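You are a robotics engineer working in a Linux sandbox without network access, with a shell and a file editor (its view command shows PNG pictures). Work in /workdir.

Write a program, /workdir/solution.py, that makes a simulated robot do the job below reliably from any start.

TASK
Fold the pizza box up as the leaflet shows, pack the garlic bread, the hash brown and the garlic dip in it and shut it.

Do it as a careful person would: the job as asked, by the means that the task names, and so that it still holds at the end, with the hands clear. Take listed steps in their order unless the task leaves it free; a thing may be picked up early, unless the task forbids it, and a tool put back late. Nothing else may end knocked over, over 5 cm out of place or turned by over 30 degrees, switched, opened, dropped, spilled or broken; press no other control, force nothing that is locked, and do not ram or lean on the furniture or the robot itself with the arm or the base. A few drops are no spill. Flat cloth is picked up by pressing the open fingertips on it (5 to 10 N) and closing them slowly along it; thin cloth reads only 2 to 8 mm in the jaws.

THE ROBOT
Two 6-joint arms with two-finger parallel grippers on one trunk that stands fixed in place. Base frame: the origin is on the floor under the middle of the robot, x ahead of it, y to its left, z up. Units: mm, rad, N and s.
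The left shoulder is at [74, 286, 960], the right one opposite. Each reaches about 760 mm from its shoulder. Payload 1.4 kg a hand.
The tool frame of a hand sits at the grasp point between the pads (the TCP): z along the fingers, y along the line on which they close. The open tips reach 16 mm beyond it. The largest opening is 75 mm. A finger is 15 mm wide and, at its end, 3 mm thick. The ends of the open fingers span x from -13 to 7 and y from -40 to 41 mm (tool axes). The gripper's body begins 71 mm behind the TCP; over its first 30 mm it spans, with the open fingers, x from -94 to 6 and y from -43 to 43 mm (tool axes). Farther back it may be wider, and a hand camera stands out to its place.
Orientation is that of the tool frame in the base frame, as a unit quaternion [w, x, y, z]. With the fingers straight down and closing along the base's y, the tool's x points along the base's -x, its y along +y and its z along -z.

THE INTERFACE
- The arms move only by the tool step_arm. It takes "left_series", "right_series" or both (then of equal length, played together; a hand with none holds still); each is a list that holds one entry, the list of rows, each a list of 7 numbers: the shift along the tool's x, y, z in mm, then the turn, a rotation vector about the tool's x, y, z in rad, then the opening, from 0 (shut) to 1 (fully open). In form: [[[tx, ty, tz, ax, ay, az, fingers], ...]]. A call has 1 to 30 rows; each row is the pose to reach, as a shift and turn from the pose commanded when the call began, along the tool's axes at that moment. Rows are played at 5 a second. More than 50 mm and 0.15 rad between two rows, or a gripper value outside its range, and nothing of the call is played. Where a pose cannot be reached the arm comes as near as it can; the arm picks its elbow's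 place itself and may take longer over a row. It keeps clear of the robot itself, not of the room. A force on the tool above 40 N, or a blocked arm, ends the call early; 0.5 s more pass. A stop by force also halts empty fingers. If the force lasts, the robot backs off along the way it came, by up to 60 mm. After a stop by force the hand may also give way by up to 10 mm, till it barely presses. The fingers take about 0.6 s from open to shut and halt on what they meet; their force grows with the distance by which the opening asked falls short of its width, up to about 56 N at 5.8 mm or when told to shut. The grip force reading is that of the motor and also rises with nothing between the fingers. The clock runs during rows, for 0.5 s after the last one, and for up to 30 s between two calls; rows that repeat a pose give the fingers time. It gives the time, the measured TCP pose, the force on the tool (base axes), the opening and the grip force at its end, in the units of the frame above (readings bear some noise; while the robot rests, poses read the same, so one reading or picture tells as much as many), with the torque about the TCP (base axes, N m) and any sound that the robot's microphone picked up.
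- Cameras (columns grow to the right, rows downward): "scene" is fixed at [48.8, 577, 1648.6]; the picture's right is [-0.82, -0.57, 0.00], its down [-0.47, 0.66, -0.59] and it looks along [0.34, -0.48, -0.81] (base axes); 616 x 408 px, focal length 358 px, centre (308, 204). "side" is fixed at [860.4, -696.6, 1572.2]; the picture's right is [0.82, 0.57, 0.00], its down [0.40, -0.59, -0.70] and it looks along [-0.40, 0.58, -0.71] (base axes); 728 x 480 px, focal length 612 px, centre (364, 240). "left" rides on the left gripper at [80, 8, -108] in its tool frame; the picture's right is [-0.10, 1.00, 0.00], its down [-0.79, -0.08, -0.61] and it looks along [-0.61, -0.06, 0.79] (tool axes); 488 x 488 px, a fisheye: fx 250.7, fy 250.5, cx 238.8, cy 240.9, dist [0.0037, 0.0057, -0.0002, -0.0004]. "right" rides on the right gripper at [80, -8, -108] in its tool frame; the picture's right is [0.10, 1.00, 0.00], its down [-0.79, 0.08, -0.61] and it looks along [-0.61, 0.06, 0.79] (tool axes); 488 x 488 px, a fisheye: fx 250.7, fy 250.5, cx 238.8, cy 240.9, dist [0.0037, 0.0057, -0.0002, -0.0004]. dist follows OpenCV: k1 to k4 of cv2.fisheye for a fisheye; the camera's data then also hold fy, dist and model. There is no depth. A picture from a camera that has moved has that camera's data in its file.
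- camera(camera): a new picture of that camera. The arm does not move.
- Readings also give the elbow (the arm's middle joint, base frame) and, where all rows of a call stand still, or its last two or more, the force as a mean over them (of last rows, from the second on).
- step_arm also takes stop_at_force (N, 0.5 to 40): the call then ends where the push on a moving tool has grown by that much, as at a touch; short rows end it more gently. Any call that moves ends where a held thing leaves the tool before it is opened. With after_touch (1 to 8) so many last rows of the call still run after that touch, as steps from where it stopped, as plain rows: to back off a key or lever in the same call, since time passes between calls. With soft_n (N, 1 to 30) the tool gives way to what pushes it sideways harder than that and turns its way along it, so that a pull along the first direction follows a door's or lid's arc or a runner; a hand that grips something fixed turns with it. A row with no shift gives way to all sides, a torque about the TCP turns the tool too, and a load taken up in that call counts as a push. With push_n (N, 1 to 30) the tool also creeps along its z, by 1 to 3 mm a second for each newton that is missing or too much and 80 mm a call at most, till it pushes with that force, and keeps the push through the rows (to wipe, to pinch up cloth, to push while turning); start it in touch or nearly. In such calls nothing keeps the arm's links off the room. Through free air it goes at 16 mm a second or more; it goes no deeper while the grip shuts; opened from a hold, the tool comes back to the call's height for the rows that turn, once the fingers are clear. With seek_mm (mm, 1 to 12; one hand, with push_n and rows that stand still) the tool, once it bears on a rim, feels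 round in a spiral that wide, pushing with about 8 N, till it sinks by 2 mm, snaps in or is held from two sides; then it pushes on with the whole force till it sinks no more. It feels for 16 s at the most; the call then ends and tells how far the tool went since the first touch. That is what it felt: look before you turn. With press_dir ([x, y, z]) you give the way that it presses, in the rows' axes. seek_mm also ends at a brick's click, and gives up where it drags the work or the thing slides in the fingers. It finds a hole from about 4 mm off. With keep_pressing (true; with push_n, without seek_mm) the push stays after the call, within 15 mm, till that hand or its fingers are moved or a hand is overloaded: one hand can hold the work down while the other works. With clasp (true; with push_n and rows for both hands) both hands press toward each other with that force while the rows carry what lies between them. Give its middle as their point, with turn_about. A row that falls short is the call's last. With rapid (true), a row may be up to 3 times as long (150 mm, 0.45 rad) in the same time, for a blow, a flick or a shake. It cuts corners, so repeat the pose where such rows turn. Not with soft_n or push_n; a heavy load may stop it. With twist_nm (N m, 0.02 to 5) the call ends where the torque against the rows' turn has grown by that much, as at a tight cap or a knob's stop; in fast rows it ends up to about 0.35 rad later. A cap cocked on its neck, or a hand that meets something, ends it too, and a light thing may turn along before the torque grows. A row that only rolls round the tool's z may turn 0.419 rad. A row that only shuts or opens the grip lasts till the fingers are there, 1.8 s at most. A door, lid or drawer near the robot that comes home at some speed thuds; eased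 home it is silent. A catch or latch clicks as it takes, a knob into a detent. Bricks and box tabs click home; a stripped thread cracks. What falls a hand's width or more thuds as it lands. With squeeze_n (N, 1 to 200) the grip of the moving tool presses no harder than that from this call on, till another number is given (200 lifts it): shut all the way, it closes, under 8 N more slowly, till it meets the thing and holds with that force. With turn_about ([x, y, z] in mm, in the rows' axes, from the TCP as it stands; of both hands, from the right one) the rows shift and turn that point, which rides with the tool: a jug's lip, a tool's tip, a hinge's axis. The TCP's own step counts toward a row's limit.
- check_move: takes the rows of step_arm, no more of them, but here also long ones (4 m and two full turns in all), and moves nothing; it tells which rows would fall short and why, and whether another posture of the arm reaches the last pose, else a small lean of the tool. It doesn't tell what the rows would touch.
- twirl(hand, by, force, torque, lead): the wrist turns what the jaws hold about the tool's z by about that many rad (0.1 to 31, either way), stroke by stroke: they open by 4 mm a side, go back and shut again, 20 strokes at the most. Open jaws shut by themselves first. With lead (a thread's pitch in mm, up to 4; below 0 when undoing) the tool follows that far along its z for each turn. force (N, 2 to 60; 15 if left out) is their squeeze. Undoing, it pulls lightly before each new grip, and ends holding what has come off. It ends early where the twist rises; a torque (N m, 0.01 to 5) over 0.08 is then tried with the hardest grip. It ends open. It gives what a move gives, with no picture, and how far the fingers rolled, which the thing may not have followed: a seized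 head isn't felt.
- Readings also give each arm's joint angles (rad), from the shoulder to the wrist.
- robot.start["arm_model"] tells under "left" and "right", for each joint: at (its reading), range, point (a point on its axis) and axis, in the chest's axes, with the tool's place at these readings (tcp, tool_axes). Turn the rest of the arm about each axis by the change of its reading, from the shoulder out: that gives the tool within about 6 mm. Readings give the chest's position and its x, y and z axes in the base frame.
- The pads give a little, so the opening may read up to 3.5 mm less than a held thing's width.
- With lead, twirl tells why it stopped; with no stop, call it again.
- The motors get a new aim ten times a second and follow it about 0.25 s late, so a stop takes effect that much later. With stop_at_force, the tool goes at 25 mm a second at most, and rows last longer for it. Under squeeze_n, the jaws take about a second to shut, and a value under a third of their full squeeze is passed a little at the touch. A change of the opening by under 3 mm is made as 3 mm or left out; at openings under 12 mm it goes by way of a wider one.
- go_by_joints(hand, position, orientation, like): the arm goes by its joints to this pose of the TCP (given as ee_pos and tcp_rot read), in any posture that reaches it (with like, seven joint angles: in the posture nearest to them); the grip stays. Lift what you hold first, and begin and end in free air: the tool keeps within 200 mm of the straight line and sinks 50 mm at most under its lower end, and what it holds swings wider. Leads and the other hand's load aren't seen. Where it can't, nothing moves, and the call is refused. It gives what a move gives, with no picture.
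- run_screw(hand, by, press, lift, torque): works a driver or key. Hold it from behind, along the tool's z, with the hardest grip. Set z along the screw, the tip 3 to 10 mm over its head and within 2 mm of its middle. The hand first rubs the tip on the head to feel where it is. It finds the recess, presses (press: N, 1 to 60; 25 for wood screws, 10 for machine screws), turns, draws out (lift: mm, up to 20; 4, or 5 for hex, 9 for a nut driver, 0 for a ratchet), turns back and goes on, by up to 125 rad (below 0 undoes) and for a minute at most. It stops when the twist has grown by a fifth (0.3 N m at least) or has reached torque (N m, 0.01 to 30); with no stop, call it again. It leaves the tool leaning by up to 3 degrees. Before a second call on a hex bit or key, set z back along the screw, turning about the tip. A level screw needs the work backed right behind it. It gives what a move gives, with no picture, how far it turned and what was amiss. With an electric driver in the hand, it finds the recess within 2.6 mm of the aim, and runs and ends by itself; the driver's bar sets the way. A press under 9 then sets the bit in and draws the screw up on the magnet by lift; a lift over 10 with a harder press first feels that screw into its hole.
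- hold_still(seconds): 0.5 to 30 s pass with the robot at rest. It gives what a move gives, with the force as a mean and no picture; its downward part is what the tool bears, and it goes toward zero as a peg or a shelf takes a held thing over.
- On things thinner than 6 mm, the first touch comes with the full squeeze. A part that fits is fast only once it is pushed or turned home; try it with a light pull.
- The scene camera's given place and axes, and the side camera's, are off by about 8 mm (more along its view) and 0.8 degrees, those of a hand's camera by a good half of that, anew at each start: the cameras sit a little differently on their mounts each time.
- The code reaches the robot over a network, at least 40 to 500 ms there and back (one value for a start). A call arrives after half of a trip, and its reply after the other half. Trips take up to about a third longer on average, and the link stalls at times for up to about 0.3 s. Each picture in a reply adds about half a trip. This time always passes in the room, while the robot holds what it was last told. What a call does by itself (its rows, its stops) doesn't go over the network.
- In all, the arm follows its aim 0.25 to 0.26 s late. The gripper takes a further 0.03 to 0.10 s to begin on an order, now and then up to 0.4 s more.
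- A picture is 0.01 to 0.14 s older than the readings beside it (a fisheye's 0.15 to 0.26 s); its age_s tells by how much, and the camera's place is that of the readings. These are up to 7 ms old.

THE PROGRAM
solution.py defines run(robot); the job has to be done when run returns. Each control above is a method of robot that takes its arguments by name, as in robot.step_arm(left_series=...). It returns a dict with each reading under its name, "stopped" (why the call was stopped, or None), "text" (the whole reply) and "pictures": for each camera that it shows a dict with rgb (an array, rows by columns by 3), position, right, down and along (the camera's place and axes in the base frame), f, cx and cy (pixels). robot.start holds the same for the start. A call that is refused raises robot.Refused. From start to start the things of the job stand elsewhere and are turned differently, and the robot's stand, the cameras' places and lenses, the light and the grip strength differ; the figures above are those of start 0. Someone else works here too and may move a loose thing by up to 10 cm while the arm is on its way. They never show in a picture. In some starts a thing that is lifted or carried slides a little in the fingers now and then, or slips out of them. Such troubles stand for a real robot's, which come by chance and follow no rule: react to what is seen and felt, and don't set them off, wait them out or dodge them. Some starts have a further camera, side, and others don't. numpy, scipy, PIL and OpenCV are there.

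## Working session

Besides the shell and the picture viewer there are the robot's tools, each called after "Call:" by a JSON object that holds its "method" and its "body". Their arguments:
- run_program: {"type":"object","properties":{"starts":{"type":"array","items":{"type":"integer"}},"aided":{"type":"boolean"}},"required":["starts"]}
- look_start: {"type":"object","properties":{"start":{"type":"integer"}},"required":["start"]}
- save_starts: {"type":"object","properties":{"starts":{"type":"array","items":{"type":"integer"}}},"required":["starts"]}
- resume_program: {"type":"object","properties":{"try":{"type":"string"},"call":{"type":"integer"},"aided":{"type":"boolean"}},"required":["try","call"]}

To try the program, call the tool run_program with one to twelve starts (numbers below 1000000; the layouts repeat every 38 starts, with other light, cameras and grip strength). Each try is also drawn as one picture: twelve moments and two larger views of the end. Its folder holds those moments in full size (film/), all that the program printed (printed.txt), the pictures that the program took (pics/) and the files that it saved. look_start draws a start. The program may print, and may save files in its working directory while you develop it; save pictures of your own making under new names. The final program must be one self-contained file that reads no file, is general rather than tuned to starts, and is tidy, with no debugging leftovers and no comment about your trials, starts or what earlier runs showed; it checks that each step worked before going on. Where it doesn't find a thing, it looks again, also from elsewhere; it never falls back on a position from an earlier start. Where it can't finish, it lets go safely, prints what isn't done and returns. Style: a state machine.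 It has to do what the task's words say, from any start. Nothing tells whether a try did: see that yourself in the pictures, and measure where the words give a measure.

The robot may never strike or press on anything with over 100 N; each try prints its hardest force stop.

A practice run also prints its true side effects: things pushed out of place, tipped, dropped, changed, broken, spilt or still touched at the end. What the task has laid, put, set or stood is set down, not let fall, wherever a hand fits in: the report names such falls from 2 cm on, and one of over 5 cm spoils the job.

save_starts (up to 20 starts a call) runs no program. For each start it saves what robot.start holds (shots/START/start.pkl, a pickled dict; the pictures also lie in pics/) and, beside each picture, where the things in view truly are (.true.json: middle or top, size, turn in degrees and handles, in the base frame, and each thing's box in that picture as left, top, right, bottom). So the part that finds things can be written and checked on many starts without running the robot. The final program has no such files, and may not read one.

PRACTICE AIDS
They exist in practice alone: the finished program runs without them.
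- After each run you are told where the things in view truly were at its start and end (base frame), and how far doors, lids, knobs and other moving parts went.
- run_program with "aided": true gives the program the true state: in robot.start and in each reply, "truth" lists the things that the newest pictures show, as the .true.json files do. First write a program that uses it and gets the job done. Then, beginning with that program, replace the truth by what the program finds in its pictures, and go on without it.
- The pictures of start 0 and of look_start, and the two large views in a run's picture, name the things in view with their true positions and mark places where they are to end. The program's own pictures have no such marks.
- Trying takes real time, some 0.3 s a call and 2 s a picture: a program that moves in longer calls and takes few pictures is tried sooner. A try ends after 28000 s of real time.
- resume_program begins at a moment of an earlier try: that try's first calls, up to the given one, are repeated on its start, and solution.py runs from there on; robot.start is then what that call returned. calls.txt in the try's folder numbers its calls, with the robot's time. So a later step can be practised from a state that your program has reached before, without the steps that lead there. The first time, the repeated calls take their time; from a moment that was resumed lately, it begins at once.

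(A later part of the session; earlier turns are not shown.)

```bash
cd /workdir && for s in 320 245 338; do echo "#### $s"; dev/lg 073_$s "roll the front wall over" "raise the back wall" | cut -c1-200; done; cat dev/rolls.py; python3 dev/rolls.py 073_214 073_245 073_305 073_310 073_320 073_327 073_332 073_333 073_334 073_338 073_341 073_346 | cut -c1-250
```

```text
#### 320
== roll the front wall over #1 @194 t=451
   plan RollFront -1 -1 55  m10
   width side wall 2.0 [0.3 0.  0. ] off [ 0.2 -2.2  0.2] s-=84 s+=87 fe-=87 fe+=88 be-=80 be+=79 front=21 top=58 box 362 161 -7 0
   look @203 right ok 0.53 86 wide [-2.9 -5.7 -0. ]
   SOUND @208 heard: click, click
   width rolled front wall 9.3 [ 0.7  1.9 14.7] off [-0.5 -4.6  2.7] s-=91 s+=90 fe-=90 fe+=90 be-=80 be+=79 front=90 top=82 inner=98 box 359 158 -8 0
   -> s-=91 s+=90 fe-=90 fe+=90 be-=80 be+=79 front=90 top=82 inner=97 box 359 158 -7 0
== press the tabs home #1 @212 t=487
   plan PressRim 1 8  m10
   -> s-=91 s+=90 fe-=90 fe+=90 be-=80 be+=79 front=89 top=88 inner=92 box 359 158 -7 0
#### 245
== roll the front wall over #1 @194 t=516
   plan RollFront 1 -1 55 at [342. 245.  -6.   0.] m10 7s
   plan RollFront 1 -1 55  m7
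   width side wall 2.1 [-0.1  0.6  0.2] off [-0.  -2.1  0. ] s-=83 s+=87 fe-=88 fe+=85 be-=80 be+=79 front=23 top=58 box 333 242 -6 0
   SOUND @217 heard: click, click
   width rolled front wall 9.1 [ 0.7  1.  25.6] off [-3.1  7.8  3.5] s-=91 s+=91 fe-=90 fe+=90 be-=80 be+=78 front=90 top=80 inner=100 box 329 238 -7 0
   -> s-=91 s+=91 fe-=90 fe+=90 be-=80 be+=78 front=90 top=80 inner=99 box 330 238 -7 0
== press the tabs home #1 @221 t=583
   plan PressRim 1 8  m10
   look @230 left ok 0.58 54 [8.9 1.9 0.8] top 92/85 inner 88/94
   -> s-=91 s+=91 fe-=90 fe+=90 be-=80 be+=78 front=89 top=85 inner=94 box 330 238 -7 0
#### 338
== roll the front wall over #1 @186 t=491
   plan RollFront -1 -1 55  m10
   width side wall 2.0 [0.5 1.2 0.6] off [-0.2 -1.2 -0.3] s-=84 s+=88 fe-=88 fe+=86 be-=80 be+=80 front=23 top=57 box 368 187 -8 0
   SOUND @202 heard: click, click
   width rolled front wall 9.2 [-1.2 -2.1 16.8] off [ 0.8 -2.6 -1.8] s-=91 s+=90 fe-=90 fe+=90 be-=80 be+=80 front=90 top=81 inner=100 box 367 185 -8 0
   -> s-=91 s+=90 fe-=90 fe+=90 be-=80 be+=80 front=90 top=81 inner=98 box 367 185 -8 0
== press the tabs home #1 @206 t=538
   plan PressRim 1 8  m10
   -> s-=91 s+=90 fe-=90 fe+=90 be-=80 be+=80 front=89 top=95 inner=84 box 367 185 -8 0
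exec(open('/workdir/dev/lib.py').read())
for d in sys.argv[1:]:
    D=pickle.load(open(glob.glob(f'/workdir/runs/{d[:3]}_start{d[4:]}')[0]+'/log.pkl','rb')); L=D['log']
    ch={k:Chain(D['model'][k],np.array([0,0,960.])) for k in HANDS}; B=Belief(ch); print(d); k=0
    for i,x in enumerate(L):
        if x['state'].startswith('roll') and 'right_series' in x['kw']:
            P=[l for l in D['looks'] if l['n']<x['n']]; N=[l for l in D['looks'] if l['n']>x['n']]
            if not P or P[-1]['camera']!='right': continue
            P=P[-1]; B.state=(N[0] if N else P)['state'].copy(); R=x['reply']; T=x['true']['pizza box']; box=placed(at(*(np.r_[T['centre'][:2],T['yaw']]+P['err'])))
            ang=np.array(R['right_joint angles'])[JOINTS]; load=np.r_[R['right_force'],R['right_moment']]; t=inverse(box)@B.truly('right',ang,load)@read_pose(R,'right')
            F={v:x['true']['pizza box '+k]['now'] for k,v in TN.items() if 'pizza box '+k in x['true']}
            if F['front']>60 and apply(t,TIP)[2]<60: print('  ',x['n'],len(x['kw']['right_series'][0]),'sq',x['kw'].get('squeeze_n'),'w%.1f g%.0f'%(R['right_gripper_width'],R['right_gripper_force']),apply(t,TIP),'F',box[:3,:3].T@load[:3],'top %.0f inner %.0f s %.0f %.0f fe %.0f %.0f'%(F['top'],F['inner'],F['side-'],F['side+'],F['front ear-'],F['front ear+']),'click' if 'click' in R['text'] else '')
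073_214
   219 11 sq 200 w54.7 g0 [-15.3 -93.7  26.6] F [-0.9 -1.8  3.8] top 97 inner 9 s 91 91 fe 90 94 
   220 10 sq None w21.2 g10 [-11.9 -98.3  22.9] F [0.3 2.6 5.3] top 98 inner 58 s 91 91 fe 90 91 
   221 8 sq 200 w18.4 g50 [-12.3 -97.2  23.7] F [ 0.1 -1.8  4.6] top 89 inner 72 s 91 91 fe 90 90 
   222 8 sq 200 w18.7 g49 [-13.6 -98.6  20.5] F [-1.8 -5.1  3.8] top 86 inner 76 s 91 91 fe 90 90 
   223 8 sq 200 w8.6 g37 [ -12.4 -102.8   17.4] F [ 0.9 -0.4  4.4] top 70 inner 110 s 91 90 fe 90 90 
   224 8 sq 9 w8.6 g37 [ -13.6 -103.3   17.4] F [ 0.7 -1.3 24.3] top 70 inner 110 s 91 90 fe 90 90 
   225 8 sq 200 w8.6 g55 [ -12.1 -103.7   17.5] F [-0.6 -1.5 -0.2] top 78 inner 102 s 91 90 fe 90 90 
   226 12 sq 13 w9.4 g15 [ -10.8 -103.6    7.9] F [-1.  -0.9 21.9] top 83 inner 97 s 91 90 fe 90 90 click
073_245
   211 11 sq 200 w52.0 g1 [-13.3 -91.3  31.5] F [ 0.5 -1.7  5.6] top 94 inner 11 s 91 91 fe 89 97 
   212 10 sq None w42.8 g4 [-10.7 -90.8  33.6] F [-0.5 -0.5  5.1] top 90 inner 24 s 91 92 fe 89 95 
   213 9 sq None w22.4 g19 [ -7.8 -98.2  19.6] F [-0.3  2.   6.8] top 97 inner 62 s 91 92 fe 90 90 
   214 8 sq 200 w8.5 g42 [ -12.1 -104.2   14.7] F [ 0.2 -2.3  0.2] top 70 inner 111 s 91 91 fe 90 90 
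   215 10 sq 9 w8.5 g41 [ -11.9 -106.3   13. ] F [-0.9 -0.5 25.6] top 70 inner 110 s 91 91 fe 90 90 
   216 8 sq 200 w8.5 g56 [ -11.5 -102.5   11.9] F [0.9 2.1 0.7] top 70 inner 110 s 91 91 fe 90 90 
   217 13 sq 13 w9.1 g14 [ -12.7 -106.9    5. ] F [ 0.6  1.1 25.6] top 80 inner 100 s 91 91 fe 90 90 click
073_305
   195 11 sq 200 w52.0 g0 [-15.  -91.9  29.4] F [-0.1 -0.3  3. ] top 93 inner 8 s 91 90 fe 90 90 
   196 10 sq None w21.1 g7 [ -11.3 -100.7   22. ] F [-1.   2.   2.5] top 97 inner 61 s 91 90 fe 90 90 
   197 8 sq 200 w16.1 g50 [-12.9 -99.1  22.1] F [ 1.  -3.7  5.3] top 80 inner 85 s 91 90 fe 90 90 
   198 8 sq 200 w15.6 g43 [-11.6 -99.   19.8] F [ 1.4 -3.3  6.1] top 76 inner 91 s 91 90 fe 90 90 
   199 8 sq 200 w8.6 g42 [ -12.  -103.    17.4] F [2.3 0.6 6.8] top 70 inner 110 s 91 90 fe 90 90 
   200 7 sq 9 w9.4 g9 [ -10.8 -104.5    7.8] F [-1.  -0.8 14.2] top 83 inner 97 s 91 90 fe 90 90 click
073_310
   202 11 sq 200 w51.9 g1 [-15.7 -92.7  29.2] F [-0.3 -0.8  3.4] top 93 inner 7 s 90 90 fe 90 92 
   203 10 sq None w21.0 g7 [-12.5 -99.7  22.2] F [0.2 1.6 5. ] top 98 inner 60 s 90 90 fe 90 90 
   204 8 sq 200 w17.1 g48 [-14.7 -99.8  23. ] F [-0.7 -4.7  4.2] top 83 inner 80 s 90 90 fe 90 90 
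   205 8 sq 200 w14.7 g53 [ -13.7 -100.9   21.6] F [ 0.4 -6.3  5.6] top 75 inner 93 s 90 90 fe 90 90 
   206 8 sq 200 w8.7 g32 [ -11.9 -101.3   19.6] F [3.9 1.2 8.6] top 70 inner 111 s 90 90 fe 90 90 
   207 8 sq 9 w8.7 g32 [ -13.9 -103.9   18.8] F [ 0.6 -2.9 26.1] top 71 inner 110 s 90 90 fe 90 90 
   208 8 sq 200 w8.4 g53 [ -14.2 -104.1   17.5] F [-0.4 -1.8  0.6] top 72 inner 108 s 91 89 fe 90 90 
   209 11 sq 13 w9.6 g16 [ -12.  -102.9    6.4] F [ 0.4  0.6 20.4] top 82 inner 99 s 90 89 fe 90 90 click
073_320
   204 11 sq 200 w51.9 g1 [-15.  -92.   30.4] F [ 0.8 -1.2  3.3] top 96 inner 7 s 90 92 fe 90 99 
   205 10 sq None w30.4 g2 [-10.9 -96.8  22.8] F [0.6 2.1 0.8] top 96 inner 47 s 90 91 fe 90 90 
   206 6 sq None w22.3 g16 [ -12.  -100.3   21.3] F [0.1 3.4 7.2] top 97 inner 62 s 90 91 fe 90 90 
   207 8 sq 200 w8.4 g56 [ -12.5 -105.4   17.7] F [ 0.6 -0.7  2. ] top 68 inner 112 s 91 90 fe 90 90 
   208 9 sq 9 w9.3 g11 [ -10.  -104.6    5.8] F [ 0.4  2.  14.7] top 82 inner 98 s 91 90 fe 90 90 click
073_327
   196 11 sq 200 w52.1 g1 [-15.1 -92.3  29. ] F [-0.3 -1.6  3.2] top 94 inner 8 s 91 91 fe 90 97 
   197 10 sq None w21.3 g11 [ -12.6 -101.4   21.9] F [0.1 2.1 5.6] top 98 inner 60 s 91 92 fe 90 90 
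   198 8 sq 200 w8.4 g52 [ -14.4 -103.9   19.6] F [2.8 0.3 3.3] top 70 inner 110 s 91 88 fe 90 90 
   199 9 sq 9 w9.3 g9 [ -13.5 -106.2    4.5] F [-0.4 -1.5 11.1] top 84 inner 97 s 91 89 fe 90 90 click
073_332
   210 11 sq 200 w51.9 g1 [-15.5 -93.4  28.4] F [ 0.1 -2.   4.5] top 97 inner 8 s 91 90 fe 90 93 
   211 10 sq None w21.9 g15 [ -13.4 -101.3   21.6] F [-0.1  1.8  5.8] top 98 inner 59 s 91 91 fe 90 91 
   212 8 sq 200 w19.2 g43 [-13.2 -98.6  22.2] F [ 1.5 -2.   3.4] top 88 inner 73 s 91 90 fe 90 90 
   213 8 sq 200 w8.7 g27 [ -15.1 -104.9   20.4] F [ 1.6 -1.6  6.7] top 70 inner 110 s 91 90 fe 90 90 
   214 9 sq 9 w9.0 g28 [ -16.6 -106.2   18.3] F [ 1.1 -1.7 26.3] top 80 inner 100 s 91 90 fe 90 90 click
073_333
   190 11 sq 200 w52.1 g1 [-15.9 -91.9  29.2] F [-0.2 -3.9  6.9] top 94 inner 9 s 91 92 fe 90 101 
   191 10 sq None w21.0 g9 [-13.2 -98.9  21.7] F [0.3 0.7 4.7] top 98 inner 61 s 91 91 fe 90 90 
   192 8 sq 200 w16.4 g44 [ -15.2 -100.6   19.8] F [ 0.2 -5.2  0.9] top 78 inner 88 s 91 89 fe 90 90 
   193 8 sq 200 w14.3 g38 [-14.5 -98.8  18.8] F [ 1.2 -1.6  4. ] top 73 inner 97 s 91 89 fe 90 90 
   194 8 sq 200 w8.8 g37 [ -14.3 -100.7   17.6] F [2.1 2.5 6.3] top 71 inner 110 s 91 88 fe 90 90 
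   195 8 sq 9 w8.8 g38 [ -16.2 -102.2   16.3] F [ 1.4  1.1 24.8] top 71 inner 109 s 91 88 fe 90 90 
   196 8 sq 200 w8.4 g54 [ -13.2 -101.4   13.9] F [1.8 2.6 0.2] top 80 inner 100 s 91 89 fe 90 90 click
   197 12 sq 13 w9.4 g15 [ -13.  -104.2    6.5] F [-1.2 -1.9 22.4] top 81 inner 99 s 91 89 fe 90 90 
073_334
   209 11 sq 200 w52.0 g1 [-15.6 -92.6  30.7] F [ 0.1 -1.3  4.2] top 93 inner 6 s 90 91 fe 90 102 
   210 10 sq None w20.7 g5 [-12.9 -98.6  21.2] F [0.1 2.4 4.7] top 97 inner 62 s 90 91 fe 90 90 
   211 8 sq 200 w16.3 g54 [-13.  -95.7  21.9] F [ 1.1 -1.2  2.9] top 81 inner 83 s 90 91 fe 90 90 
   212 8 sq 200 w8.5 g49 [ -12.9 -100.9   21.4] F [2.4 0.3 6.6] top 69 inner 111 s 90 90 fe 90 90 
   213 9 sq 9 w9.2 g6 [ -10.6 -100.6    7.2] F [ 0.8  1.6 15.1] top 84 inner 96 s 90 90 fe 90 90 click
073_338
   196 11 sq 200 w52.0 g0 [-16.3 -94.   28.1] F [-1.2 -2.3  3.6] top 97 inner 8 s 91 90 fe 90 92 
   197 10 sq None w21.1 g7 [-11.4 -96.4  23.3] F [1.9 5.5 7.8] top 98 inner 58 s 91 90 fe 90 90 
   198 8 sq 200 w19.0 g55 [-12.5 -98.4  22.5] F [-0.3 -4.   3.8] top 93 inner 66 s 91 90 fe 90 90 
   199 8 sq 200 w17.3 g51 [-14.4 -97.7  21.5] F [ 0.5 -3.1  7.3] top 83 inner 80 s 91 90 fe 90 90 
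   200 8 sq 200 w15.0 g43 [ -15.7 -100.2   18.2] F [-0.7 -5.   4.2] top 74 inner 95 s 91 90 fe 90 90 
   201 8 sq 200 w8.2 g55 [ -14.9 -102.4   16.3] F [ 0.8 -1.6  7.6] top 68 inner 112 s 91 90 fe 90 90 
   202 7 sq 9 w9.2 g11 [ -15.1 -103.7   10.3] F [-0.9 -2.2 16.8] top 81 inner 100 s 91 90 fe 90 90 click
073_341
   213 11 sq 200 w52.2 g0 [-12.8 -94.8  29.6] F [ 0.7 -1.8  4.4] top 94 inner 8 s 90 90 fe 90 91 
   214 10 sq None w21.4 g11 [ -14.4 -106.4   21.7] F [-0.8  1.   3.4] top 97 inner 62 s 90 90 fe 90 90 
   215 8 sq 200 w15.7 g55 [ -14.  -105.4   22.5] F [ 1.3 -4.7  2. ] top 77 inner 90 s 90 90 fe 91 90 
   216 8 sq 200 w14.7 g48 [ -14.  -104.5   22.6] F [ 1.4 -3.1  6.5] top 75 inner 93 s 90 90 fe 92 92 
   217 8 sq 200 w8.5 g52 [ -14.4 -107.5   20. ] F [ 2.9 -0.   6.9] top 70 inner 110 s 90 90 fe 90 90 
   218 8 sq 9 w9.4 g11 [ -14.7 -109.2   11.5] F [ 0.2 -1.  16.1] top 82 inner 98 s 90 90 fe 90 90 click
073_346
   217 11 sq 200 w52.0 g1 [-14.1 -91.7  29.9] F [-0.1  0.2  3.8] top 95 inner 7 s 91 90 fe 90 90 
   218 10 sq None w22.1 g13 [ -9.  -97.4  21.9] F [2.4 6.7 6.6] top 97 inner 62 s 91 90 fe 90 90 
   219 8 sq 200 w8.3 g54 [ -13.6 -104.    22.9] F [-0.3 -2.   3.9] top 69 inner 111 s 91 90 fe 90 90 
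   220 10 sq 9 w9.4 g11 [ -12.6 -104.6    7.4] F [-0.3 -1.5 14.8] top 83 inner 98 s 91 90 fe 90 90 click
```

```bash
cd /workdir && dev/lg 073_341 "lift the near ear" "lift the far ear" | cut -c1-220; for s in 214 245 305 310 320 327 332 333 334 338 341 346; do echo "## $s" $(dev/lg 073_$s | grep -E "^==.*#[2-9]|FAIL" | cut -c1-60); done; cat src/g_space.py | sed -n 60,140p
```

```text
== lift the near ear #1 @41 t=60
   plan LiftEar -1 0  m10
   width ear 62.6 [-0.2 -2.1 19.6] off [-0.6  5.7 -3. ]  box 454 67 20 0
   -> fe-=18 box 452 76 19 0
== start the near side #1 @50 t=85
   plan StartSide -1 64 (-60, 0) at [420. 390. -24.   0.] m10
   plan StartSide -1 64 (-60, 0)  m9
   width side- 41.4 [-0.3  0.9  0.7] off [ 0.2 -0.1  0.2] fe-=18 box 418 387 -22 0
   FAIL the left arm stopped: stopped in row 9 (left hand): force at 40 N  | s-=39 fe-=14 box 396 390 -20 0
   -> s-=15 fe-=15 box 397 389 -20 0
== lift the near ear #2 @66 t=122
   plan LiftEar 1 0 at [420. 330.   0.   0.] m10
   look @69 left ok 0.75 142 [ 6.6 -1.1 -0.6] fe- 9/15
   plan LiftEar 1 0  m10
   width ear 68.3 [-0.4 -0.5 28.4] off [ 0.9 -4.  -2. ] s-=5 fe-=15 box 418 329 -1 5
   look @80 left ok 0.59 100 [ 5.5 -1.5 -0.4] s- 6/11 fe- 18/30
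   -> s-=11 fe-=30 box 419 338 -2 0
== start the near side #2 @80 t=155
   plan StartSide -1 64 (-60, 0) at [380. 360.   0.   0.] m8
   look @86 left ok 0.66 135 [ 4.  -0.1 -0.2] fe- 18/30
   plan StartSide -1 64 (-60, 0)  m7
   width side- 42.1 [1.2 0.  0.2] off [-0.8 -3.5  1.3] s-=12 fe-=27 box 379 361 0 0
   width side- 41.8 [2.8 0.7 8.1] off [ 4.3 -4.6 -3.9] s-=68 fe-=28 box 330 353 -1 2
   -> s-=38 fe-=30 box 388 352 -3 0
## 214 == lift the near ear #2 @56 t=99 == lift the near ear #3 @64 t=118
## 245 == lift the near ear #2 @56 t=103 FAIL the right arm stopped: stopped in row 9 (right hand) == pack the garlic bread #2 @298 t=811 FAIL the right hand does not hold the garlic bread (openi == pack the garlic bread #3 @312 t=848 FAIL the garlic bread cannot be found | s-=89 s+=89 fe-=9 == pack the garlic bread #4 @332 t=882 FAIL the garlic bread cannot be found | s-=89 s+=89 fe-=9 == pack the garlic bread #5 @352 t=917 FAIL the garlic bread cannot be found | s-=89 s+=89 fe-=9 == pack the garlic bread #6 @372 t=951
## 305
## 310
## 320 == lift the near ear #2 @50 t=84
## 327
## 332 == lift the near ear #2 @50 t=86 FAIL the right arm stopped: stopped in row 7 (right hand) == pack the garlic bread #2 @295 t=721
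## 333
## 334 == lift the near ear #2 @68 t=118
## 338
## 341 FAIL the left arm stopped: stopped in row 9 (left hand): == lift the near ear #2 @66 t=122 == start the near side #2 @80 t=155
## 346 == lift the near ear #2 @50 t=98 FAIL the right hand does not hold the hash brown (opening == pack the hash brown #2 @303 t=790
    def __init__(self):
        self.edge, self.leaflet, self.board, self.foods = SHELF_FRONT, None, None, {}
        self.packed = {}        # the food in the box, with its pose in the box's frame
        self.update()

    def note_food(self, name, where=None, box=None):
        """Notes where a food is, or forgets it."""
        self.foods.pop(name, None)
        self.packed.pop(name, None)
        if where is not None and (np.abs((inverse(box) @ where)[:2, 3]) < 85).all():
            self.packed[name] = inverse(box) @ where
        elif where is not None:
            self.foods[name] = where
        self.update()

    def update(self):
        things = (self.leaflet, LEAFLET), (self.board, BOARD)
        self.fixed = np.vstack([TRUNK] + [apply(where, cloud) for where, cloud in things if where is not None])
        self.cloud = self.without(None)
        self.tree = cKDTree(self.cloud)

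    def without(self, food):
        return np.vstack([self.fixed] + [food_cloud(FOODS[name], where)
                                         for name, where in self.foods.items() if name != food])

    def box_margin(self, box, folds, held):
        """How far the box stays from all else and, unless it is held, from toppling off the table."""
        cloud = box_cloud(box, folds)
        distance = self.tree.query(cloud[::2], distance_upper_bound=40)[0].min()
        free = max(distance - 14, 0.3 * distance)
        return free if held else min(free, cloud[:, 0].mean() - self.edge - 40)


FINGER_PLANES = [ConvexHull(hull).equations for hull in hand_hulls(0)[2:4]]
BODY_PLANES = [ConvexHull(hull).equations for hull in hand_hulls(0)[4:]]
BODY_CORNERS = np.vstack(hand_hulls(0)[4:])
WRIST_BLOCKS = np.array([[(-34, -34, -32), (96, 34, 52)], [(-42, -44, 30), (42, 44, 112)]], float)


def wrist_pose(chain, tool):
    _, _, neck, wrist = chain.shape(tool[None])[1][0]
    side, up = unit(np.cross(Z, wrist - chain.points[0])), unit(neck - wrist)
    return pose(wrist, np.column_stack([np.cross(side, up), side, up]))


def arm_hulls(chain, tool, width):
    """Convex pieces of a whole arm, in the base frame."""
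    _, elbow, neck, _ = chain.shape(tool[None])[1][0]
    ball = 38 * np.vstack([np.eye(3), -np.eye(3)])
    return ([apply(tool, hull) for hull in hand_hulls(width)]
            + [apply(wrist_pose(chain, tool), lattice(*block.T)) for block in WRIST_BLOCKS]
            + [np.vstack([elbow + ball, neck + ball])])


def filled(hulls):
    """Points all through convex pieces."""
    return np.vstack([mix(a, b, share) for hull in hulls for a, b in itertools.combinations(hull, 2)
                      for share in (0, 0.33, 0.67, 1)])


def clearance(chain, tool, width, cloud):
    """How far (mm, up to 40) a hand and its wrist stay from the cloud, and all but the fingers from the table."""
    wrist = wrist_pose(chain, tool)
    cloud = cloud[cloud[:, 2] > TABLE + CARD]
    points = apply(inverse(wrist), cloud)
    room = min(40.0, apply(tool, BODY_CORNERS)[:, 2].min() - TABLE - CARD, wrist[2, 3] - TABLE - 45,
               *(np.maximum(low - points, points - high).max(1).min() for low, high in WRIST_BLOCKS))
    points = apply(inverse(tool), cloud)
    points = points[(np.abs(points - [0, 0, -75]) < [140, 105, 132]).all(1)]
    if len(points):
        folded = np.c_[points[:, 0], np.abs(points[:, 1]) - finger_offset(width), points[:, 2]]
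        for planes, spots in [(p, folded) for p in FINGER_PLANES] + [(p, points) for p in BODY_PLANES]:
            room = min(room, (spots @ planes[:, :3].T + planes[:, 3]).max(1).min())
    return room
```

```bash
cd /workdir && cat dev/ears.py; python3 dev/ears.py 073_214 073_245 073_305 073_310 073_320 073_327 073_332 073_333 073_334 073_338 073_341 073_346 | cut -c1-230; cat dev/tip.py; cat dev/calls.py
```

```text
exec(open('/workdir/dev/lib.py').read())
for d in sys.argv[1:]:
    D=pickle.load(open(glob.glob(f'/workdir/runs/{d[:3]}_start{d[4:]}')[0]+'/log.pkl','rb')); L=D['log']
    ch={k:Chain(D['model'][k],np.array([0,0,960.])) for k in HANDS}; B=Belief(ch)
    for i,e in enumerate(L):
        if e['state'].startswith('lift') and e['kw'].get('squeeze_n')==8 and L[i-1]['name']=='camera':
            ear='pizza box %s front ear'%('left' if 'near' in e['state'] else 'right'); P=[l for l in D['looks'] if l['n']<e['n']][-1]; N=[l for l in D['looks'] if l['n']>e['n']][0]
            B.state=N['state'].copy(); T0=L[i-1]['true']['pizza box']; print(d,e['n'],e['state'],'share %.2f n %d'%(P['share'],P['count']),'err',P['err'],'-> %.0f'%N['true'][TN[ear[10:]]])
            j=i
            while L[j]['name']=='step_arm':
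                x=L[j]; R=x['reply']; T=x['true']['pizza box']; box=placed(at(*(np.r_[T['centre'][:2],T['yaw']]+P['err'])))
                ang=np.array(R['left_joint angles'])[JOINTS]; load=np.r_[R['left_force'],R['left_moment']]; t=inverse(box)@B.truly('left',ang,load)@read_pose(R,'left'); w=R['left_gripper_width']
                tips=sorted([apply(t,TIP+s*finger_offset(w)*Y) for s in(-1,1)],key=lambda p:p[1])
                print('     ',x['n'],len(x['kw']['left_series'][0]),'ear %.0f'%x['true'][ear]['now'],'w%.1f g%.1f'%(w,R['left_gripper_force']),'B',tips[0],'A',tips[1],'F',box[:3,:3].T@load[:3],'moved',np.subtract(T['centre'],T0['centre'])[:2],'%.0f'%(T['yaw']-T0['yaw']),(R['stopped'] or '')[:50]); j+=1
073_214 52 lift the near ear share 0.77 n 128 err [-0.4  1.2  0.3] -> 8
      52 12 ear 0 w64.8 g7.5 B [-122.2 -164.2    1.8] A [-122.4  -97.5    4.1] F [ 0.7 -0.8 21.5] moved [ 0. -1.] 0 
      53 9 ear 8 w41.8 g0.0 B [-124.  -134.4   33.9] A [-123.1 -101.6    5.9] F [-2.2 -1.6  9.8] moved [3. 5.] 0 
      54 9 ear 8 w74.9 g0.0 B [-125.8 -164.8   58.7] A [-125.7  -87.6   58.4] F [-0.8  0.2 -0.2] moved [3. 6.] 0 
073_214 60 lift the near ear share 0.78 n 130 err [-1.6 -0.7 -0.1] -> 22
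      60 12 ear 8 w62.6 g9.5 B [-122.6 -161.6    1.9] A [-122.5  -97.1    4.3] F [-0.4 -0.3 22.4] moved [ 0. -2.] 0 
      61 9 ear 53 w54.4 g8.7 B [-122.3 -144.    45. ] A [-121.9 -102.8    7. ] F [-2.  -4.1  9.7] moved [1. 4.] 0 
      62 9 ear 22 w74.9 g0.0 B [-124.3 -164.2   59. ] A [-124.   -86.9   58.5] F [-0.4 -0.8  0.3] moved [1. 5.] 0 
073_214 68 lift the near ear share 0.73 n 122 err [-1.4 -2.5 -0.8] -> 30
      68 12 ear 22 w60.8 g5.7 B [-122.8 -159.1    1.6] A [-122.9  -96.5    4. ] F [ 0.  -0.3 22.2] moved [ 0. -3.] 0 
      69 9 ear 66 w51.8 g4.6 B [-120.9 -141.6   41.9] A [-120.7 -101.9    6.1] F [-1.8 -4.5  9.8] moved [2. 2.] -1 
      70 9 ear 30 w74.9 g0.1 B [-121.7 -164.    58.4] A [-123.   -86.8   58.2] F [-0.4 -0.1 -0.3] moved [2. 3.] -1 
073_214 91 lift the far ear share 0.66 n 69 err [-1.4 -0.6  0.2] -> 19
      91 12 ear 0 w67.7 g9.6 B [ 122.7 -163.7    1.2] A [122.8 -94.    3.9] F [-1.2  0.1 17.4] moved [ 0. -1.] 0 
      92 9 ear 45 w55.1 g11.6 B [ 122.2 -147.8   45. ] A [ 122.7 -106.1    6.4] F [-2.6 -3.6 12. ] moved [-1.  5.] 1 
      93 9 ear 19 w74.9 g0.0 B [ 121.9 -166.1   58.3] A [123.1 -88.8  58.3] F [ 2.6 -0.3 -1.1] moved [-1.  5.] 1 
073_245 52 lift the near ear share 0.69 n 118 err [8.  4.1 0.2] -> 8
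      52 12 ear 0 w64.6 g7.3 B [-121.7 -162.6    0.9] A [-121.8  -96.1    3.4] F [-0.1 -0.7 20.8] moved [ 0. -2.] 0 
      53 9 ear 8 w38.5 g0.1 B [-118.2 -134.2   30.4] A [-117.6 -103.6    5.1] F [ 0.4 -3.4  5.8] moved [2. 6.] -1 
      54 9 ear 8 w75.0 g0.0 B [-121.8 -168.5   58.2] A [-122.9  -91.2   57.9] F [-1.4  0.2  0.5] moved [1. 7.] -1 
073_245 60 lift the near ear share 0.70 n 116 err [8.4 2.5 0.4] -> 23
      60 12 ear 9 w57.9 g7.1 B [-121.2 -162.5    1.4] A [-121.2 -102.8    3.3] F [ 1.  -1.3 22.4] moved [ 0. -1.] 0 
      61 9 ear 53 w56.0 g4.7 B [-121.5 -144.4   43.9] A [-120.8 -101.8    5. ] F [-2.5 -3.7  9. ] moved [1. 4.] 0 
      62 9 ear 23 w75.0 g0.0 B [-124.5 -164.4   58.8] A [-124.3  -87.1   58.4] F [-1.4  0.7  0.2] moved [1. 6.] 0 
073_245 83 lift the far ear share 0.71 n 76 err [6.2 2.3 0.6] -> 19
      83 12 ear 0 w66.0 g6.4 B [ 122.4 -163.8    1.6] A [122.2 -95.8   4.4] F [-1.8  0.7 18.5] moved [ 0. -1.] 0 
      84 9 ear 46 w55.5 g11.5 B [ 125.6 -145.    47.5] A [ 125.5 -103.6    8. ] F [ 2.2 -1.5 16.1] moved [0. 2.] 0 
      85 9 ear 19 w75.0 g0.2 B [ 123.8 -161.9   59.2] A [124.2 -84.6  58.7] F [-1.2  0.3 -0.4] moved [-1.  3.] 0 
073_305 64 lift the near ear share 0.62 n 102 err [-14.3   3.6   0.9] -> 18
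      64 12 ear 0 w63.7 g6.1 B [-122.9 -163.4    1.3] A [-123.2  -97.7    3.9] F [ 0.4 -1.2 19.8] moved [0. 0.] 0 
      65 9 ear 45 w55.4 g10.9 B [-123.7 -146.2   45.2] A [-123.7 -104.3    6.4] F [-1.7 -3.  12.3] moved [0. 4.] 0 
      66 9 ear 18 w74.6 g0.1 B [-121.5 -166.7   58.2] A [-122.7  -89.8   57.8] F [ 0.3 -0.3 -0.9] moved [0. 6.] -1 
073_305 81 lift the far ear share 0.65 n 62 err [-15.2   2.2   1.4] -> 18
      81 12 ear 0 w62.4 g9.6 B [ 125.6 -162.1    1.8] A [125.7 -97.8   4.2] F [-1.9  0.5 17. ] moved [ 1. -2.] 0 
      82 9 ear 45 w55.9 g4.7 B [ 126.2 -143.9   45.7] A [ 126.1 -101.8    6.4] F [-2.3 -4.3 12. ] moved [0. 0.] 0 
      83 9 ear 18 w74.9 g0.0 B [ 125.3 -164.8   59. ] A [126.7 -87.6  59.2] F [-3.   0.7  1.2] moved [-3.  3.] 1 
073_310 46 lift the near ear share 0.73 n 126 err [-3.5 -7.2 -0.7] -> 17
      46 12 ear 0 w64.5 g7.1 B [-122.5 -163.     1.8] A [-122.3  -96.6    4.3] F [ 0.2 -1.1 19.1] moved [ 1. -2.] 0 
      47 9 ear 44 w54.3 g9.3 B [-120.8 -145.1   44.5] A [-120.1 -103.8    6.8] F [-0.6 -4.4 10.4] moved [0. 4.] 0 
      48 9 ear 17 w75.0 g0.0 B [-121.9 -165.3   57.9] A [-123.2  -87.9   58. ] F [-1.4  1.   0.6] moved [-1.  5.] -1 
073_310 75 lift the far ear share 0.69 n 74 err [-0.1 -5.2 -1. ] -> 18
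      75 12 ear 0 w66.6 g4.7 B [ 122.5 -164.     1.1] A [122.3 -95.4   4.1] F [ 0.1 -0.1 18.2] moved [0. 0.] 0 
      76 9 ear 45 w55.8 g6.5 B [ 123.8 -146.3   45.9] A [ 123.6 -104.3    6.6] F [-0.9 -5.  13.2] moved [0. 3.] 0 
      77 9 ear 18 w74.7 g0.0 B [ 122.8 -164.4   59.3] A [123.2 -87.4  58.9] F [-1.3  0.  -0.5] moved [0. 5.] 0 
073_320 46 lift the near ear share 0.79 n 131 err [-1.5 -2.6 -0.3] -> 8
      46 12 ear 0 w63.8 g6.3 B [-120.6 -162.8    0.5] A [-120.8  -97.1    3.3] F [-0.2  2.1 16.7] moved [ 0. -1.] 0 
      47 9 ear 8 w41.5 g0.1 B [-116.8 -138.    30.7] A [-117.  -104.9    3.5] F [-0.5 -2.5  7.3] moved [1. 8.] -1 
      48 9 ear 8 w74.8 g0.1 B [-121.  -169.9   59.2] A [-122.2  -92.8   59.3] F [-1.1  1.3 -0.2] moved [ 0. 10.] -1 
073_320 54 lift the near ear share 0.81 n 132 err [-1.3 -6.2  0.1] -> 22
      54 12 ear 8 w63.5 g10.1 B [-121.2 -161.7    0.9] A [-121.3  -96.3    3.3] F [ 1.5 -0.5 17.9] moved [ 0. -2.] 0 
      55 9 ear 52 w54.5 g7.2 B [-121.4 -145.    42.1] A [-120.7 -102.9    4.8] F [-0.3 -4.6 10. ] moved [2. 7.] 0 
      56 9 ear 22 w74.5 g0.1 B [-124.6 -166.2   58. ] A [-124.5  -89.4   57.9] F [-0.3  0.5 -0.6] moved [1. 9.] 0 
073_320 83 lift the far ear share 0.75 n 81 err [-3.4 -5.4 -0.2] -> 17
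      83 12 ear 0 w63.2 g8.1 B [ 123.3 -163.2    0.2] A [123.3 -98.1   2.8] F [-0.6 -0.6 16.2] moved [0. 0.] 0 
      84 9 ear 44 w55.1 g9.4 B [ 124.1 -146.    44.6] A [ 124.1 -104.4    5.9] F [-0.9 -4.7 13.1] moved [0. 3.] 0 
      85 9 ear 17 w75.1 g0.1 B [ 123.3 -161.7   59.1] A [123.6 -84.2  59.2] F [-0.1  0.4  0.4] moved [0. 4.] 0 
073_327 59 lift the near ear share 0.67 n 106 err [-2.6  6.6  0.4] -> 18
      59 12 ear 0 w64.6 g9.9 B [-122.7 -161.7    1.4] A [-122.9  -95.1    4.1] F [ 0.8 -0.1 21. ] moved [ 0. -1.] 0 
      60 9 ear 44 w55.7 g5.8 B [-123.7 -145.7   46. ] A [-123.8 -103.7    6.8] F [-2.4 -4.5 10.9] moved [0. 4.] 0 
      61 9 ear 18 w74.7 g0.2 B [-122.4 -167.5   57.2] A [-123.8  -90.5   57.2] F [-2.   0.4 -0.7] moved [1. 6.] -1 
073_327 82 lift the far ear share 0.60 n 64 err [-3.9  5.8  1. ] -> 18
      82 12 ear 0 w65.7 g11.0 B [ 124.9 -163.3    1.8] A [124.7 -95.6   4.6] F [ 1.5 -0.4 18.3] moved [ 0. -1.] 0 
      83 9 ear 46 w55.5 g9.6 B [ 124.2 -145.6   46.4] A [ 124.  -104.1    7. ] F [-1.3 -4.2 11.7] moved [0. 2.] 0 
      84 9 ear 18 w75.0 g0.1 B [ 122.6 -162.    59.4] A [122.8 -84.7  59.2] F [-1.9  0.4 -0.2] moved [-1.  3.] 0 
073_332 46 lift the near ear share 0.74 n 117 err [5.4 0.3 0.3] -> 9
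      46 12 ear 0 w63.3 g7.2 B [-122.8 -163.4    0.7] A [-122.8  -98.2    3.1] F [-0.9 -0.6 17.8] moved [0. 0.] 0 
      47 9 ear 9 w36.9 g0.1 B [-122.  -131.8   28.3] A [-120.7 -102.5    4.1] F [-2.  -2.3  6.1] moved [4. 5.] 0 
      48 9 ear 9 w75.0 g0.1 B [-123.  -170.2   58.5] A [-124.1  -92.9   58. ] F [-0.8 -0.2  0.1] moved [5. 7.] -1 
073_332 54 lift the near ear share 0.77 n 122 err [ 4.5 -2.4  0.3] -> 23
      54 12 ear 9 w65.1 g9.8 B [-123.  -163.7    0.4] A [-122.9  -96.6    2.8] F [ 0.2 -0.2 18.1] moved [-1. -1.] 0 
      55 9 ear 54 w54.0 g7.3 B [-122.  -144.4   44.5] A [-121.8 -103.7    6.6] F [-0.8 -5.  10.7] moved [2. 3.] 0 
      56 9 ear 23 w75.0 g0.1 B [-123.6 -162.    58.4] A [-123.3  -84.7   58. ] F [-1.2 -0.2 -0.7] moved [2. 3.] 0 
073_332 83 lift the far ear share 0.71 n 76 err [ 6.  -1.6  0.3] -> 19
      83 12 ear 0 w65.7 g11.0 B [ 123.5 -164.     1. ] A [123.5 -96.4   3.5] F [ 0.7 -1.7 17.2] moved [ 0. -1.] 0 
      84 9 ear 46 w54.0 g10.1 B [ 122.2 -148.    46.3] A [ 122.6 -107.9    7.6] F [-0.9 -3.  15.9] moved [0. 3.] 1 
      85 9 ear 19 w75.0 g0.0 B [ 119.5 -164.5   57.4] A [121.2 -87.2  57.2] F [ 0.5 -0.4 -0.8] moved [-1.  3.] 1 
073_333 53 lift the near ear share 0.72 n 121 err [-12.6   1.8   0.6] -> 16
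      53 12 ear 0 w63.3 g6.2 B [-121.2 -164.     0.5] A [-121.3  -98.8    2.7] F [-0.6 -2.  15.6] moved [0. 0.] 0 
      54 9 ear 43 w56.3 g5.1 B [-120.6 -147.    44.5] A [-119.8 -104.1    5.3] F [-1.2 -4.4 10.5] moved [-1.  7.] 0 
      55 9 ear 16 w74.9 g0.0 B [-125.7 -166.5   58.1] A [-125.5  -89.3   57.9] F [-0.3  1.   0.3] moved [-1.  8.] 0 
073_333 76 lift the far ear share 0.64 n 67 err [-13.8  -0.2   0.3] -> 19
      76 12 ear 1 w63.0 g11.5 B [ 123.3 -164.3    0.5] A [123.3 -99.4   3.3] F [-1.1 -0.8 18.3] moved [0. 0.] 0 
      77 9 ear 46 w54.2 g12.1 B [ 124.7 -145.2   45.8] A [ 124.7 -104.8    7.1] F [-2.1 -3.6 13. ] moved [-1.  3.] 0 
      78 9 ear 19 w74.9 g0.0 B [ 125.6 -163.8   59.9] A [125.7 -86.6  59.8] F [ 3.1 -0.5 -0.1] moved [-1.  5.] 0 
073_334 64 lift the near ear share 0.76 n 122 err [-9.3  0.3  0.3] -> 15
      64 12 ear 0 w66.6 g6.4 B [-121.9 -163.7    0.7] A [-121.9  -95.     3.2] F [-1.1 -1.5 18.1] moved [-1. -2.] 0 
      65 9 ear 15 w45.6 g0.1 B [-121.3 -138.2   35.6] A [-120.4 -103.     4.5] F [-0.6 -1.6  9.3] moved [2. 6.] 0 
      66 9 ear 15 w74.8 g0.1 B [-126.8 -165.5   58.3] A [-126.7  -88.4   58.1] F [-1.  -0.2  1.4] moved [3. 7.] 0 
073_334 72 lift the near ear share 0.72 n 117 err [-9.7 -1.9 -0.1] -> 27
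      72 12 ear 15 w62.2 g5.5 B [-121.9 -160.5    0.6] A [-121.9  -96.4    3.4] F [-0.4  0.5 19.1] moved [-1. -2.] 0 
      73 9 ear 61 w52.4 g6.4 B [-122.6 -143.6   44. ] A [-122.6 -103.9    7.3] F [-2.8 -4.7 11.3] moved [1. 2.] 0 
      74 9 ear 27 w75.1 g0.0 B [-125.2 -161.8   57.4] A [-124.9  -84.3   57.5] F [-0.6  0.7 -0.5] moved [1. 3.] 0 
073_334 95 lift the far ear share 0.68 n 70 err [-8.9 -0.6  0. ] -> 18
      95 12 ear 0 w65.6 g7.9 B [ 121.1 -162.6    1.2] A [121.2 -95.    4. ] F [-1.7  0.2 19.3] moved [ 0. -1.] 0 
      96 9 ear 45 w55.8 g10.9 B [ 122.4 -145.2   45.8] A [ 122.1 -103.3    6.4] F [-2.5 -3.3 14.2] moved [0. 2.] 0 
      97 9 ear 18 w74.8 g0.0 B [ 121.4 -162.7   58.1] A [121.5 -85.6  58.1] F [-2.  -0.   0.1] moved [0. 3.] 0 
073_338 46 lift the near ear share 0.80 n 129 err [-9.7  1.2  0.6] -> 17
      46 12 ear 0 w61.5 g10.5 B [-120.8 -164.2    1.3] A [-120.9 -100.9    3.5] F [ 0.5 -1.2 18.2] moved [0. 0.] 0 
      47 9 ear 43 w55.1 g8.1 B [-120.6 -147.6   43.2] A [-119.6 -105.     5.6] F [ 0.5 -3.3 10.9] moved [1. 9.] 0 
      48 9 ear 17 w75.1 g0.1 B [-122.9 -168.6   58.5] A [-122.6  -91.2   58.2] F [ 1.3 -1.3 -0.1] moved [0. 9.] 0 
073_338 75 lift the far ear share 0.75 n 82 err [-9.8  1.4  0.6] -> 19
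      75 12 ear 0 w67.0 g6.5 B [ 121.2 -165.2    1. ] A [121.2 -96.2   3.7] F [-2.1  0.5 18.1] moved [1. 0.] 0 
      76 9 ear 46 w55.4 g12.0 B [ 122.6 -147.8   45.1] A [ 123.3 -106.     6.2] F [-0.1 -4.5 12.7] moved [0. 3.] 1 
      77 9 ear 19 w75.1 g0.0 B [ 119.1 -165.6   58.7] A [120.7 -88.2  58.6] F [-1.6  0.9 -0.8] moved [0. 5.] 1 
073_341 46 lift the near ear share 0.69 n 76 err [ 0.1  1.4 -0.2] -> 18
      46 12 ear 0 w62.6 g8.8 B [-123.8 -163.3    2.3] A [-123.6  -98.8    4.7] F [-0.9 -1.9 19.6] moved [ 1. -1.] 0 
      47 9 ear 45 w55.7 g7.8 B [-123.2 -145.8   43.8] A [-123.3 -103.4    5.1] F [-0.2 -2.9 13.3] moved [-1.  3.] -1 
      48 9 ear 18 w74.7 g0.0 B [-122.  -168.    57.8] A [-123.2  -91.    58.2] F [-0.8  1.7  0.4] moved [-1.  8.] -1 
073_341 76 lift the near ear share 0.74 n 125 err [ 4.6 -1.4  0.1] -> 30
      76 12 ear 15 w68.3 g10.4 B [-125.3 -159.5    1.3] A [-124.2  -89.2    4. ] F [-0.4 -0.5 28.4] moved [-1. -4.] 1 
      77 9 ear 62 w53.4 g7.5 B [-121.1 -143.5   44.8] A [-120.8 -103.5    6.9] F [-1.9 -3.7 11.8] moved [0. 3.] 0 
      78 9 ear 30 w75.0 g0.1 B [-120.9 -164.1   57. ] A [-120.3  -86.8   56.5] F [-0.7 -0.3 -0.4] moved [0. 5.] 0 
073_341 99 lift the far ear share 0.66 n 75 err [ 2.6 -2.  -0.5] -> 19
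      99 12 ear 2 w58.1 g6.4 B [ 123.9 -161.6    3. ] A [ 124.  -101.7    5.1] F [-1.6 -1.5 19.3] moved [ 0. -1.] 0 
      100 9 ear 47 w56.6 g4.6 B [ 126.2 -144.3   47.7] A [ 126.2 -102.     7.6] F [ 1.9 -2.9 13.8] moved [ 0. -1.] 0 
      101 9 ear 19 w74.6 g0.1 B [ 124.1 -161.    58.6] A [124.3 -84.1  58.4] F [-1.7  0.6 -0.8] moved [-1.  2.] 0 
073_346 46 lift the near ear share 0.75 n 125 err [ 2.6 -1.3  0.2] -> 12
      46 12 ear 0 w65.0 g10.2 B [-120.  -164.4    1.5] A [-120.1  -97.5    4. ] F [ 1.3 -0.3 17.8] moved [ 0. -1.] 0 
      47 9 ear 12 w41.1 g0.1 B [-119.7 -134.4   33. ] A [-118.9 -102.3    5.4] F [ 1.2 -5.   7.2] moved [2. 3.] 0 
      48 9 ear 12 w74.6 g0.0 B [-121.8 -165.2   59.2] A [-122.5  -88.3   59.4] F [-1.6  1.2 -0.5] moved [2. 6.] -1 
073_346 54 lift the near ear share 0.72 n 116 err [ 0.8 -4.4  0. ] -> 25
      54 12 ear 12 w60.6 g10.4 B [-120.8 -161.3    1.2] A [-120.8  -98.9    3.6] F [ 0.1 -0.7 20. ] moved [-1. -1.] 0 
      55 9 ear 57 w54.1 g7.2 B [-120.9 -142.5   44. ] A [-120.3 -101.3    6.4] F [-0.3 -4.6 11. ] moved [1. 1.] 0 
      56 9 ear 25 w74.9 g0.0 B [-119.5 -162.9   58.2] A [-120.3  -85.7   58.1] F [ 0.6  0.9 -0.6] moved [0. 3.] -1 
073_346 83 lift the far ear share 0.69 n 72 err [-0.2 -2.2  0.5] -> 18
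      83 12 ear 0 w67.1 g8.9 B [ 123.  -165.3    0.7] A [122.8 -96.2   3.5] F [-1.4  0.2 16.9] moved [0. 0.] 0 
      84 9 ear 46 w54.6 g12.3 B [ 126.6 -144.7   45.2] A [ 126.5 -103.7    6.6] F [ 3.  -1.4 12.8] moved [0. 4.] 0 
      85 9 ear 18 w74.6 g0.2 B [ 124.  -165.2   57.9] A [124.4 -88.3  57.6] F [-0.9 -0.3 -0.2] moved [-1.  6.] 0 
"""tip.py run_start from to : believed fingertip (middle) in the believed box frame, and ordered one"""
exec(open('/workdir/dev/lib.py').read())
r,s=sys.argv[1].split('_'); a,b=int(sys.argv[2]),int(sys.argv[3])
D=pickle.load(open((glob.glob(f'/workdir/runs/{r}_start{s}/log.pkl') or glob.glob(f'/workdir/runs/{r}*/log.pkl'))[0],'rb'))
ch={k:Chain(D['model'][k],np.array([0,0,960.])) for k in HANDS}; B=Belief(ch)
for e in D['log']:
    if a<=e['n']<=b and e['name']!='camera':
        L=[l for l in D['looks'] if l['n']>e['n']]; P=[l for l in D['looks'] if l['n']<e['n']][-1]
        B.state=(L[0] if L else P)['state'].copy(); R=e['reply']; T=e['true']['pizza box']; out=[]
        box=placed(at(*(np.r_[T['centre'][:2],T['yaw']]+P['err'])))
        for h in HANDS:
            if h+'_series' in e['kw'] or e['name']=='hold_still':
                ang=np.array(R[h+'_joint angles'])[JOINTS]; load=np.r_[R[h+'_force'],R[h+'_moment']]
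                t=inverse(box)@B.truly(h,ang,load)@read_pose(R,h); t0=inverse(box)@B.truly(h,ang)@read_pose(R,h)
                out+=[h,apply(t,TIP),'unloaded',apply(t0,TIP),'z',np.round(t[:3,2],2).tolist(),'w%.1f'%R[h+'_gripper_width'],box[:3,:3].T@load[:3]]
        print(e['n'],*out)
import sys,pickle,glob,numpy as np
np.set_printoptions(suppress=True,precision=1,linewidth=200)
r,s=sys.argv[1].split('_'); a,b=int(sys.argv[2]),int(sys.argv[3])
f=(glob.glob(f'/workdir/runs/{r}_start{s}/log.pkl') or glob.glob(f'/workdir/runs/{r}*/log.pkl'))[0]
TN={'left side':'s-','right side':'s+','left front ear':'fe-','right front ear':'fe+','left back ear':'be-','right back ear':'be+','front wall':'front','wall top':'top','inner wall':'inner','back wall':'back','lid':'lid','lid flap':'flap','left lid wing':'w-','right lid wing':'w+'}
names=sys.argv[4].split(',') if len(sys.argv)>4 else list(TN.values())
for e in pickle.load(open(f,'rb'))['log']:
    if a<=e['n']<=b:
        kw,R,T=e['kw'],e['reply'],e['true']; h='left' if 'left_series' in kw else 'right' if 'right_series' in kw else None
        s=' '.join('%s=%.0f'%(v,T['pizza box '+k]['now']) for k,v in TN.items() if v in names and 'pizza box '+k in T)
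        B=T.get('pizza box'); s+=' box %.0f %.0f %.0f %.1f %.0f'%(*B['centre'],B['yaw'],B['tilt']) if B else ''
        print(e['n'],'t%.0f'%R.get('t',0),e['name'],kw.get('camera',''),*((h,len(kw[h+'_series'][0]),np.array(R[h+'_ee_pos']).round(),'w%.1f'%R[h+'_gripper_width'],np.array(R[h+'_force'])) if h else ()),s,'STOP' if R.get('stopped') else '')
```

```bash
cd /workdir && for s in 214 245 320 332 334 346; do echo "#### $s"; dev/lg 073_$s "lift the near ear" "start the near side" | cut -c1-170; done
```

```text
#### 214
== lift the near ear #1 @41 t=65
   plan LiftEar 1 0 at [420. 330.   0.   0.] m10
   plan LiftEar 1 0  m10
   width ear 64.8 [ 0.7 -0.8 21.5] off [-0.2 -5.2 -2.4]  box 420 325 0 0
   look @56 left ok 0.76 122 [-1.8 -0.6 -0.2] fe- 16/8
   -> fe-=8 box 423 332 0 0
== lift the near ear #2 @56 t=99
   plan LiftEar 1 0  m10
   width ear 62.6 [-0.4 -0.3 22.4] off [ 0.1 -4.7 -2.5] fe-=8 box 423 330 0 0
   look @64 left ok 0.72 116 [-1.6 -1.3 -0.6] fe- 6/22
   -> fe-=22 box 424 337 0 0
== lift the near ear #3 @64 t=118
   plan LiftEar 1 0  m10
   width ear 60.8 [ 0.  -0.3 22.2] off [ 0.3 -4.2 -2.2] fe-=22 box 424 334 0 0
   look @72 left ok 0.70 111 [-1.8 -1.9  0.1] fe- 18/30
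   -> fe-=30 box 426 340 -1 0
#### 245
== lift the near ear #1 @41 t=68
   plan LiftEar 1 0 at [400. 330.   8.   0.] m10
   plan LiftEar 1 0  m9
   width ear 64.6 [ 0.  -0.7 20.8] off [-0.5 -4.8 -1.6]  box 391 321 7 0
   look @56 left ok 0.71 112 [8.2 2.9 0.5] fe- 17/8
   -> fe-=8 box 392 330 6 0
== lift the near ear #2 @56 t=103
   plan LiftEar 1 0  m10
   width ear 57.9 [ 1.1 -1.2 22.4] off [-1.2 -7.  -1.9] fe-=9 box 392 329 6 0
   -> fe-=23 box 393 336 6 0
#### 320
== lift the near ear #1 @41 t=60
   plan LiftEar 1 0  m10
   width ear 63.8 [-0.2  2.1 16.7] off [-1.8 -4.4 -1.3]  box 412 129 -1 0
   look @50 left ok 0.78 127 [-1.7 -6.   0.1] fe- 16/8
   -> fe-=8 box 412 140 -2 0
== lift the near ear #2 @50 t=84
   plan LiftEar 1 0  m10
   width ear 63.5 [ 1.5 -0.6 17.9] off [-1.3 -4.5 -1.5] fe-=8 box 412 138 -2 0
   -> fe-=22 box 413 149 -2 0
#### 332
== lift the near ear #1 @41 t=62
   plan LiftEar 1 0  m10
   width ear 63.3 [-1.  -0.3 17.8] off [ 0.3 -4.2 -1.3]  box 475 183 -19 0
   look @50 left ok 0.77 120 [ 4.2 -1.7  0.5] fe- 18/9
   -> fe-=9 box 480 190 -20 0
== lift the near ear #2 @50 t=86
   plan LiftEar 1 0  m10
   width ear 65.1 [ 0.1 -0.3 18.1] off [ 1.  -4.9 -1. ] fe-=9 box 479 189 -20 0
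   -> fe-=23 box 482 193 -20 0
#### 334
== lift the near ear #1 @53 t=83
   plan LiftEar 1 0 at [420. 390.   0.   0.] m10
   plan LiftEar 1 0  m10
   width ear 66.6 [-1.2 -1.4 18.1] off [ 0.3 -4.8 -1.4]  box 430 385 -3 0
   -> fe-=15 box 434 394 -3 0
== lift the near ear #2 @68 t=118
   plan LiftEar 1 0  m10
   width ear 62.2 [-0.4  0.5 19.1] off [ 0.3 -3.9 -1.3] fe-=15 box 433 392 -3 0
   look @76 left ok 0.68 103 [-9.5 -2.7 -0.1] fe- 18/27
   -> fe-=27 box 435 397 -3 0
#### 346
== lift the near ear #1 @41 t=71
   plan LiftEar 1 0  m10
   width ear 65.0 [ 1.2 -0.6 17.8] off [-2.6 -5.3 -2.3]  box 470 68 -12 0
   look @50 left ok 0.75 120 [ 1.4 -2.8  0.2] fe- 18/12
   -> fe-=12 box 472 75 -13 0
== lift the near ear #2 @50 t=98
   plan LiftEar 1 0  m10
   width ear 60.6 [-0.1 -0.7 20. ] off [-1.  -4.7 -1.9] fe-=12 box 471 74 -13 0
   -> fe-=25 box 472 78 -14 0
```

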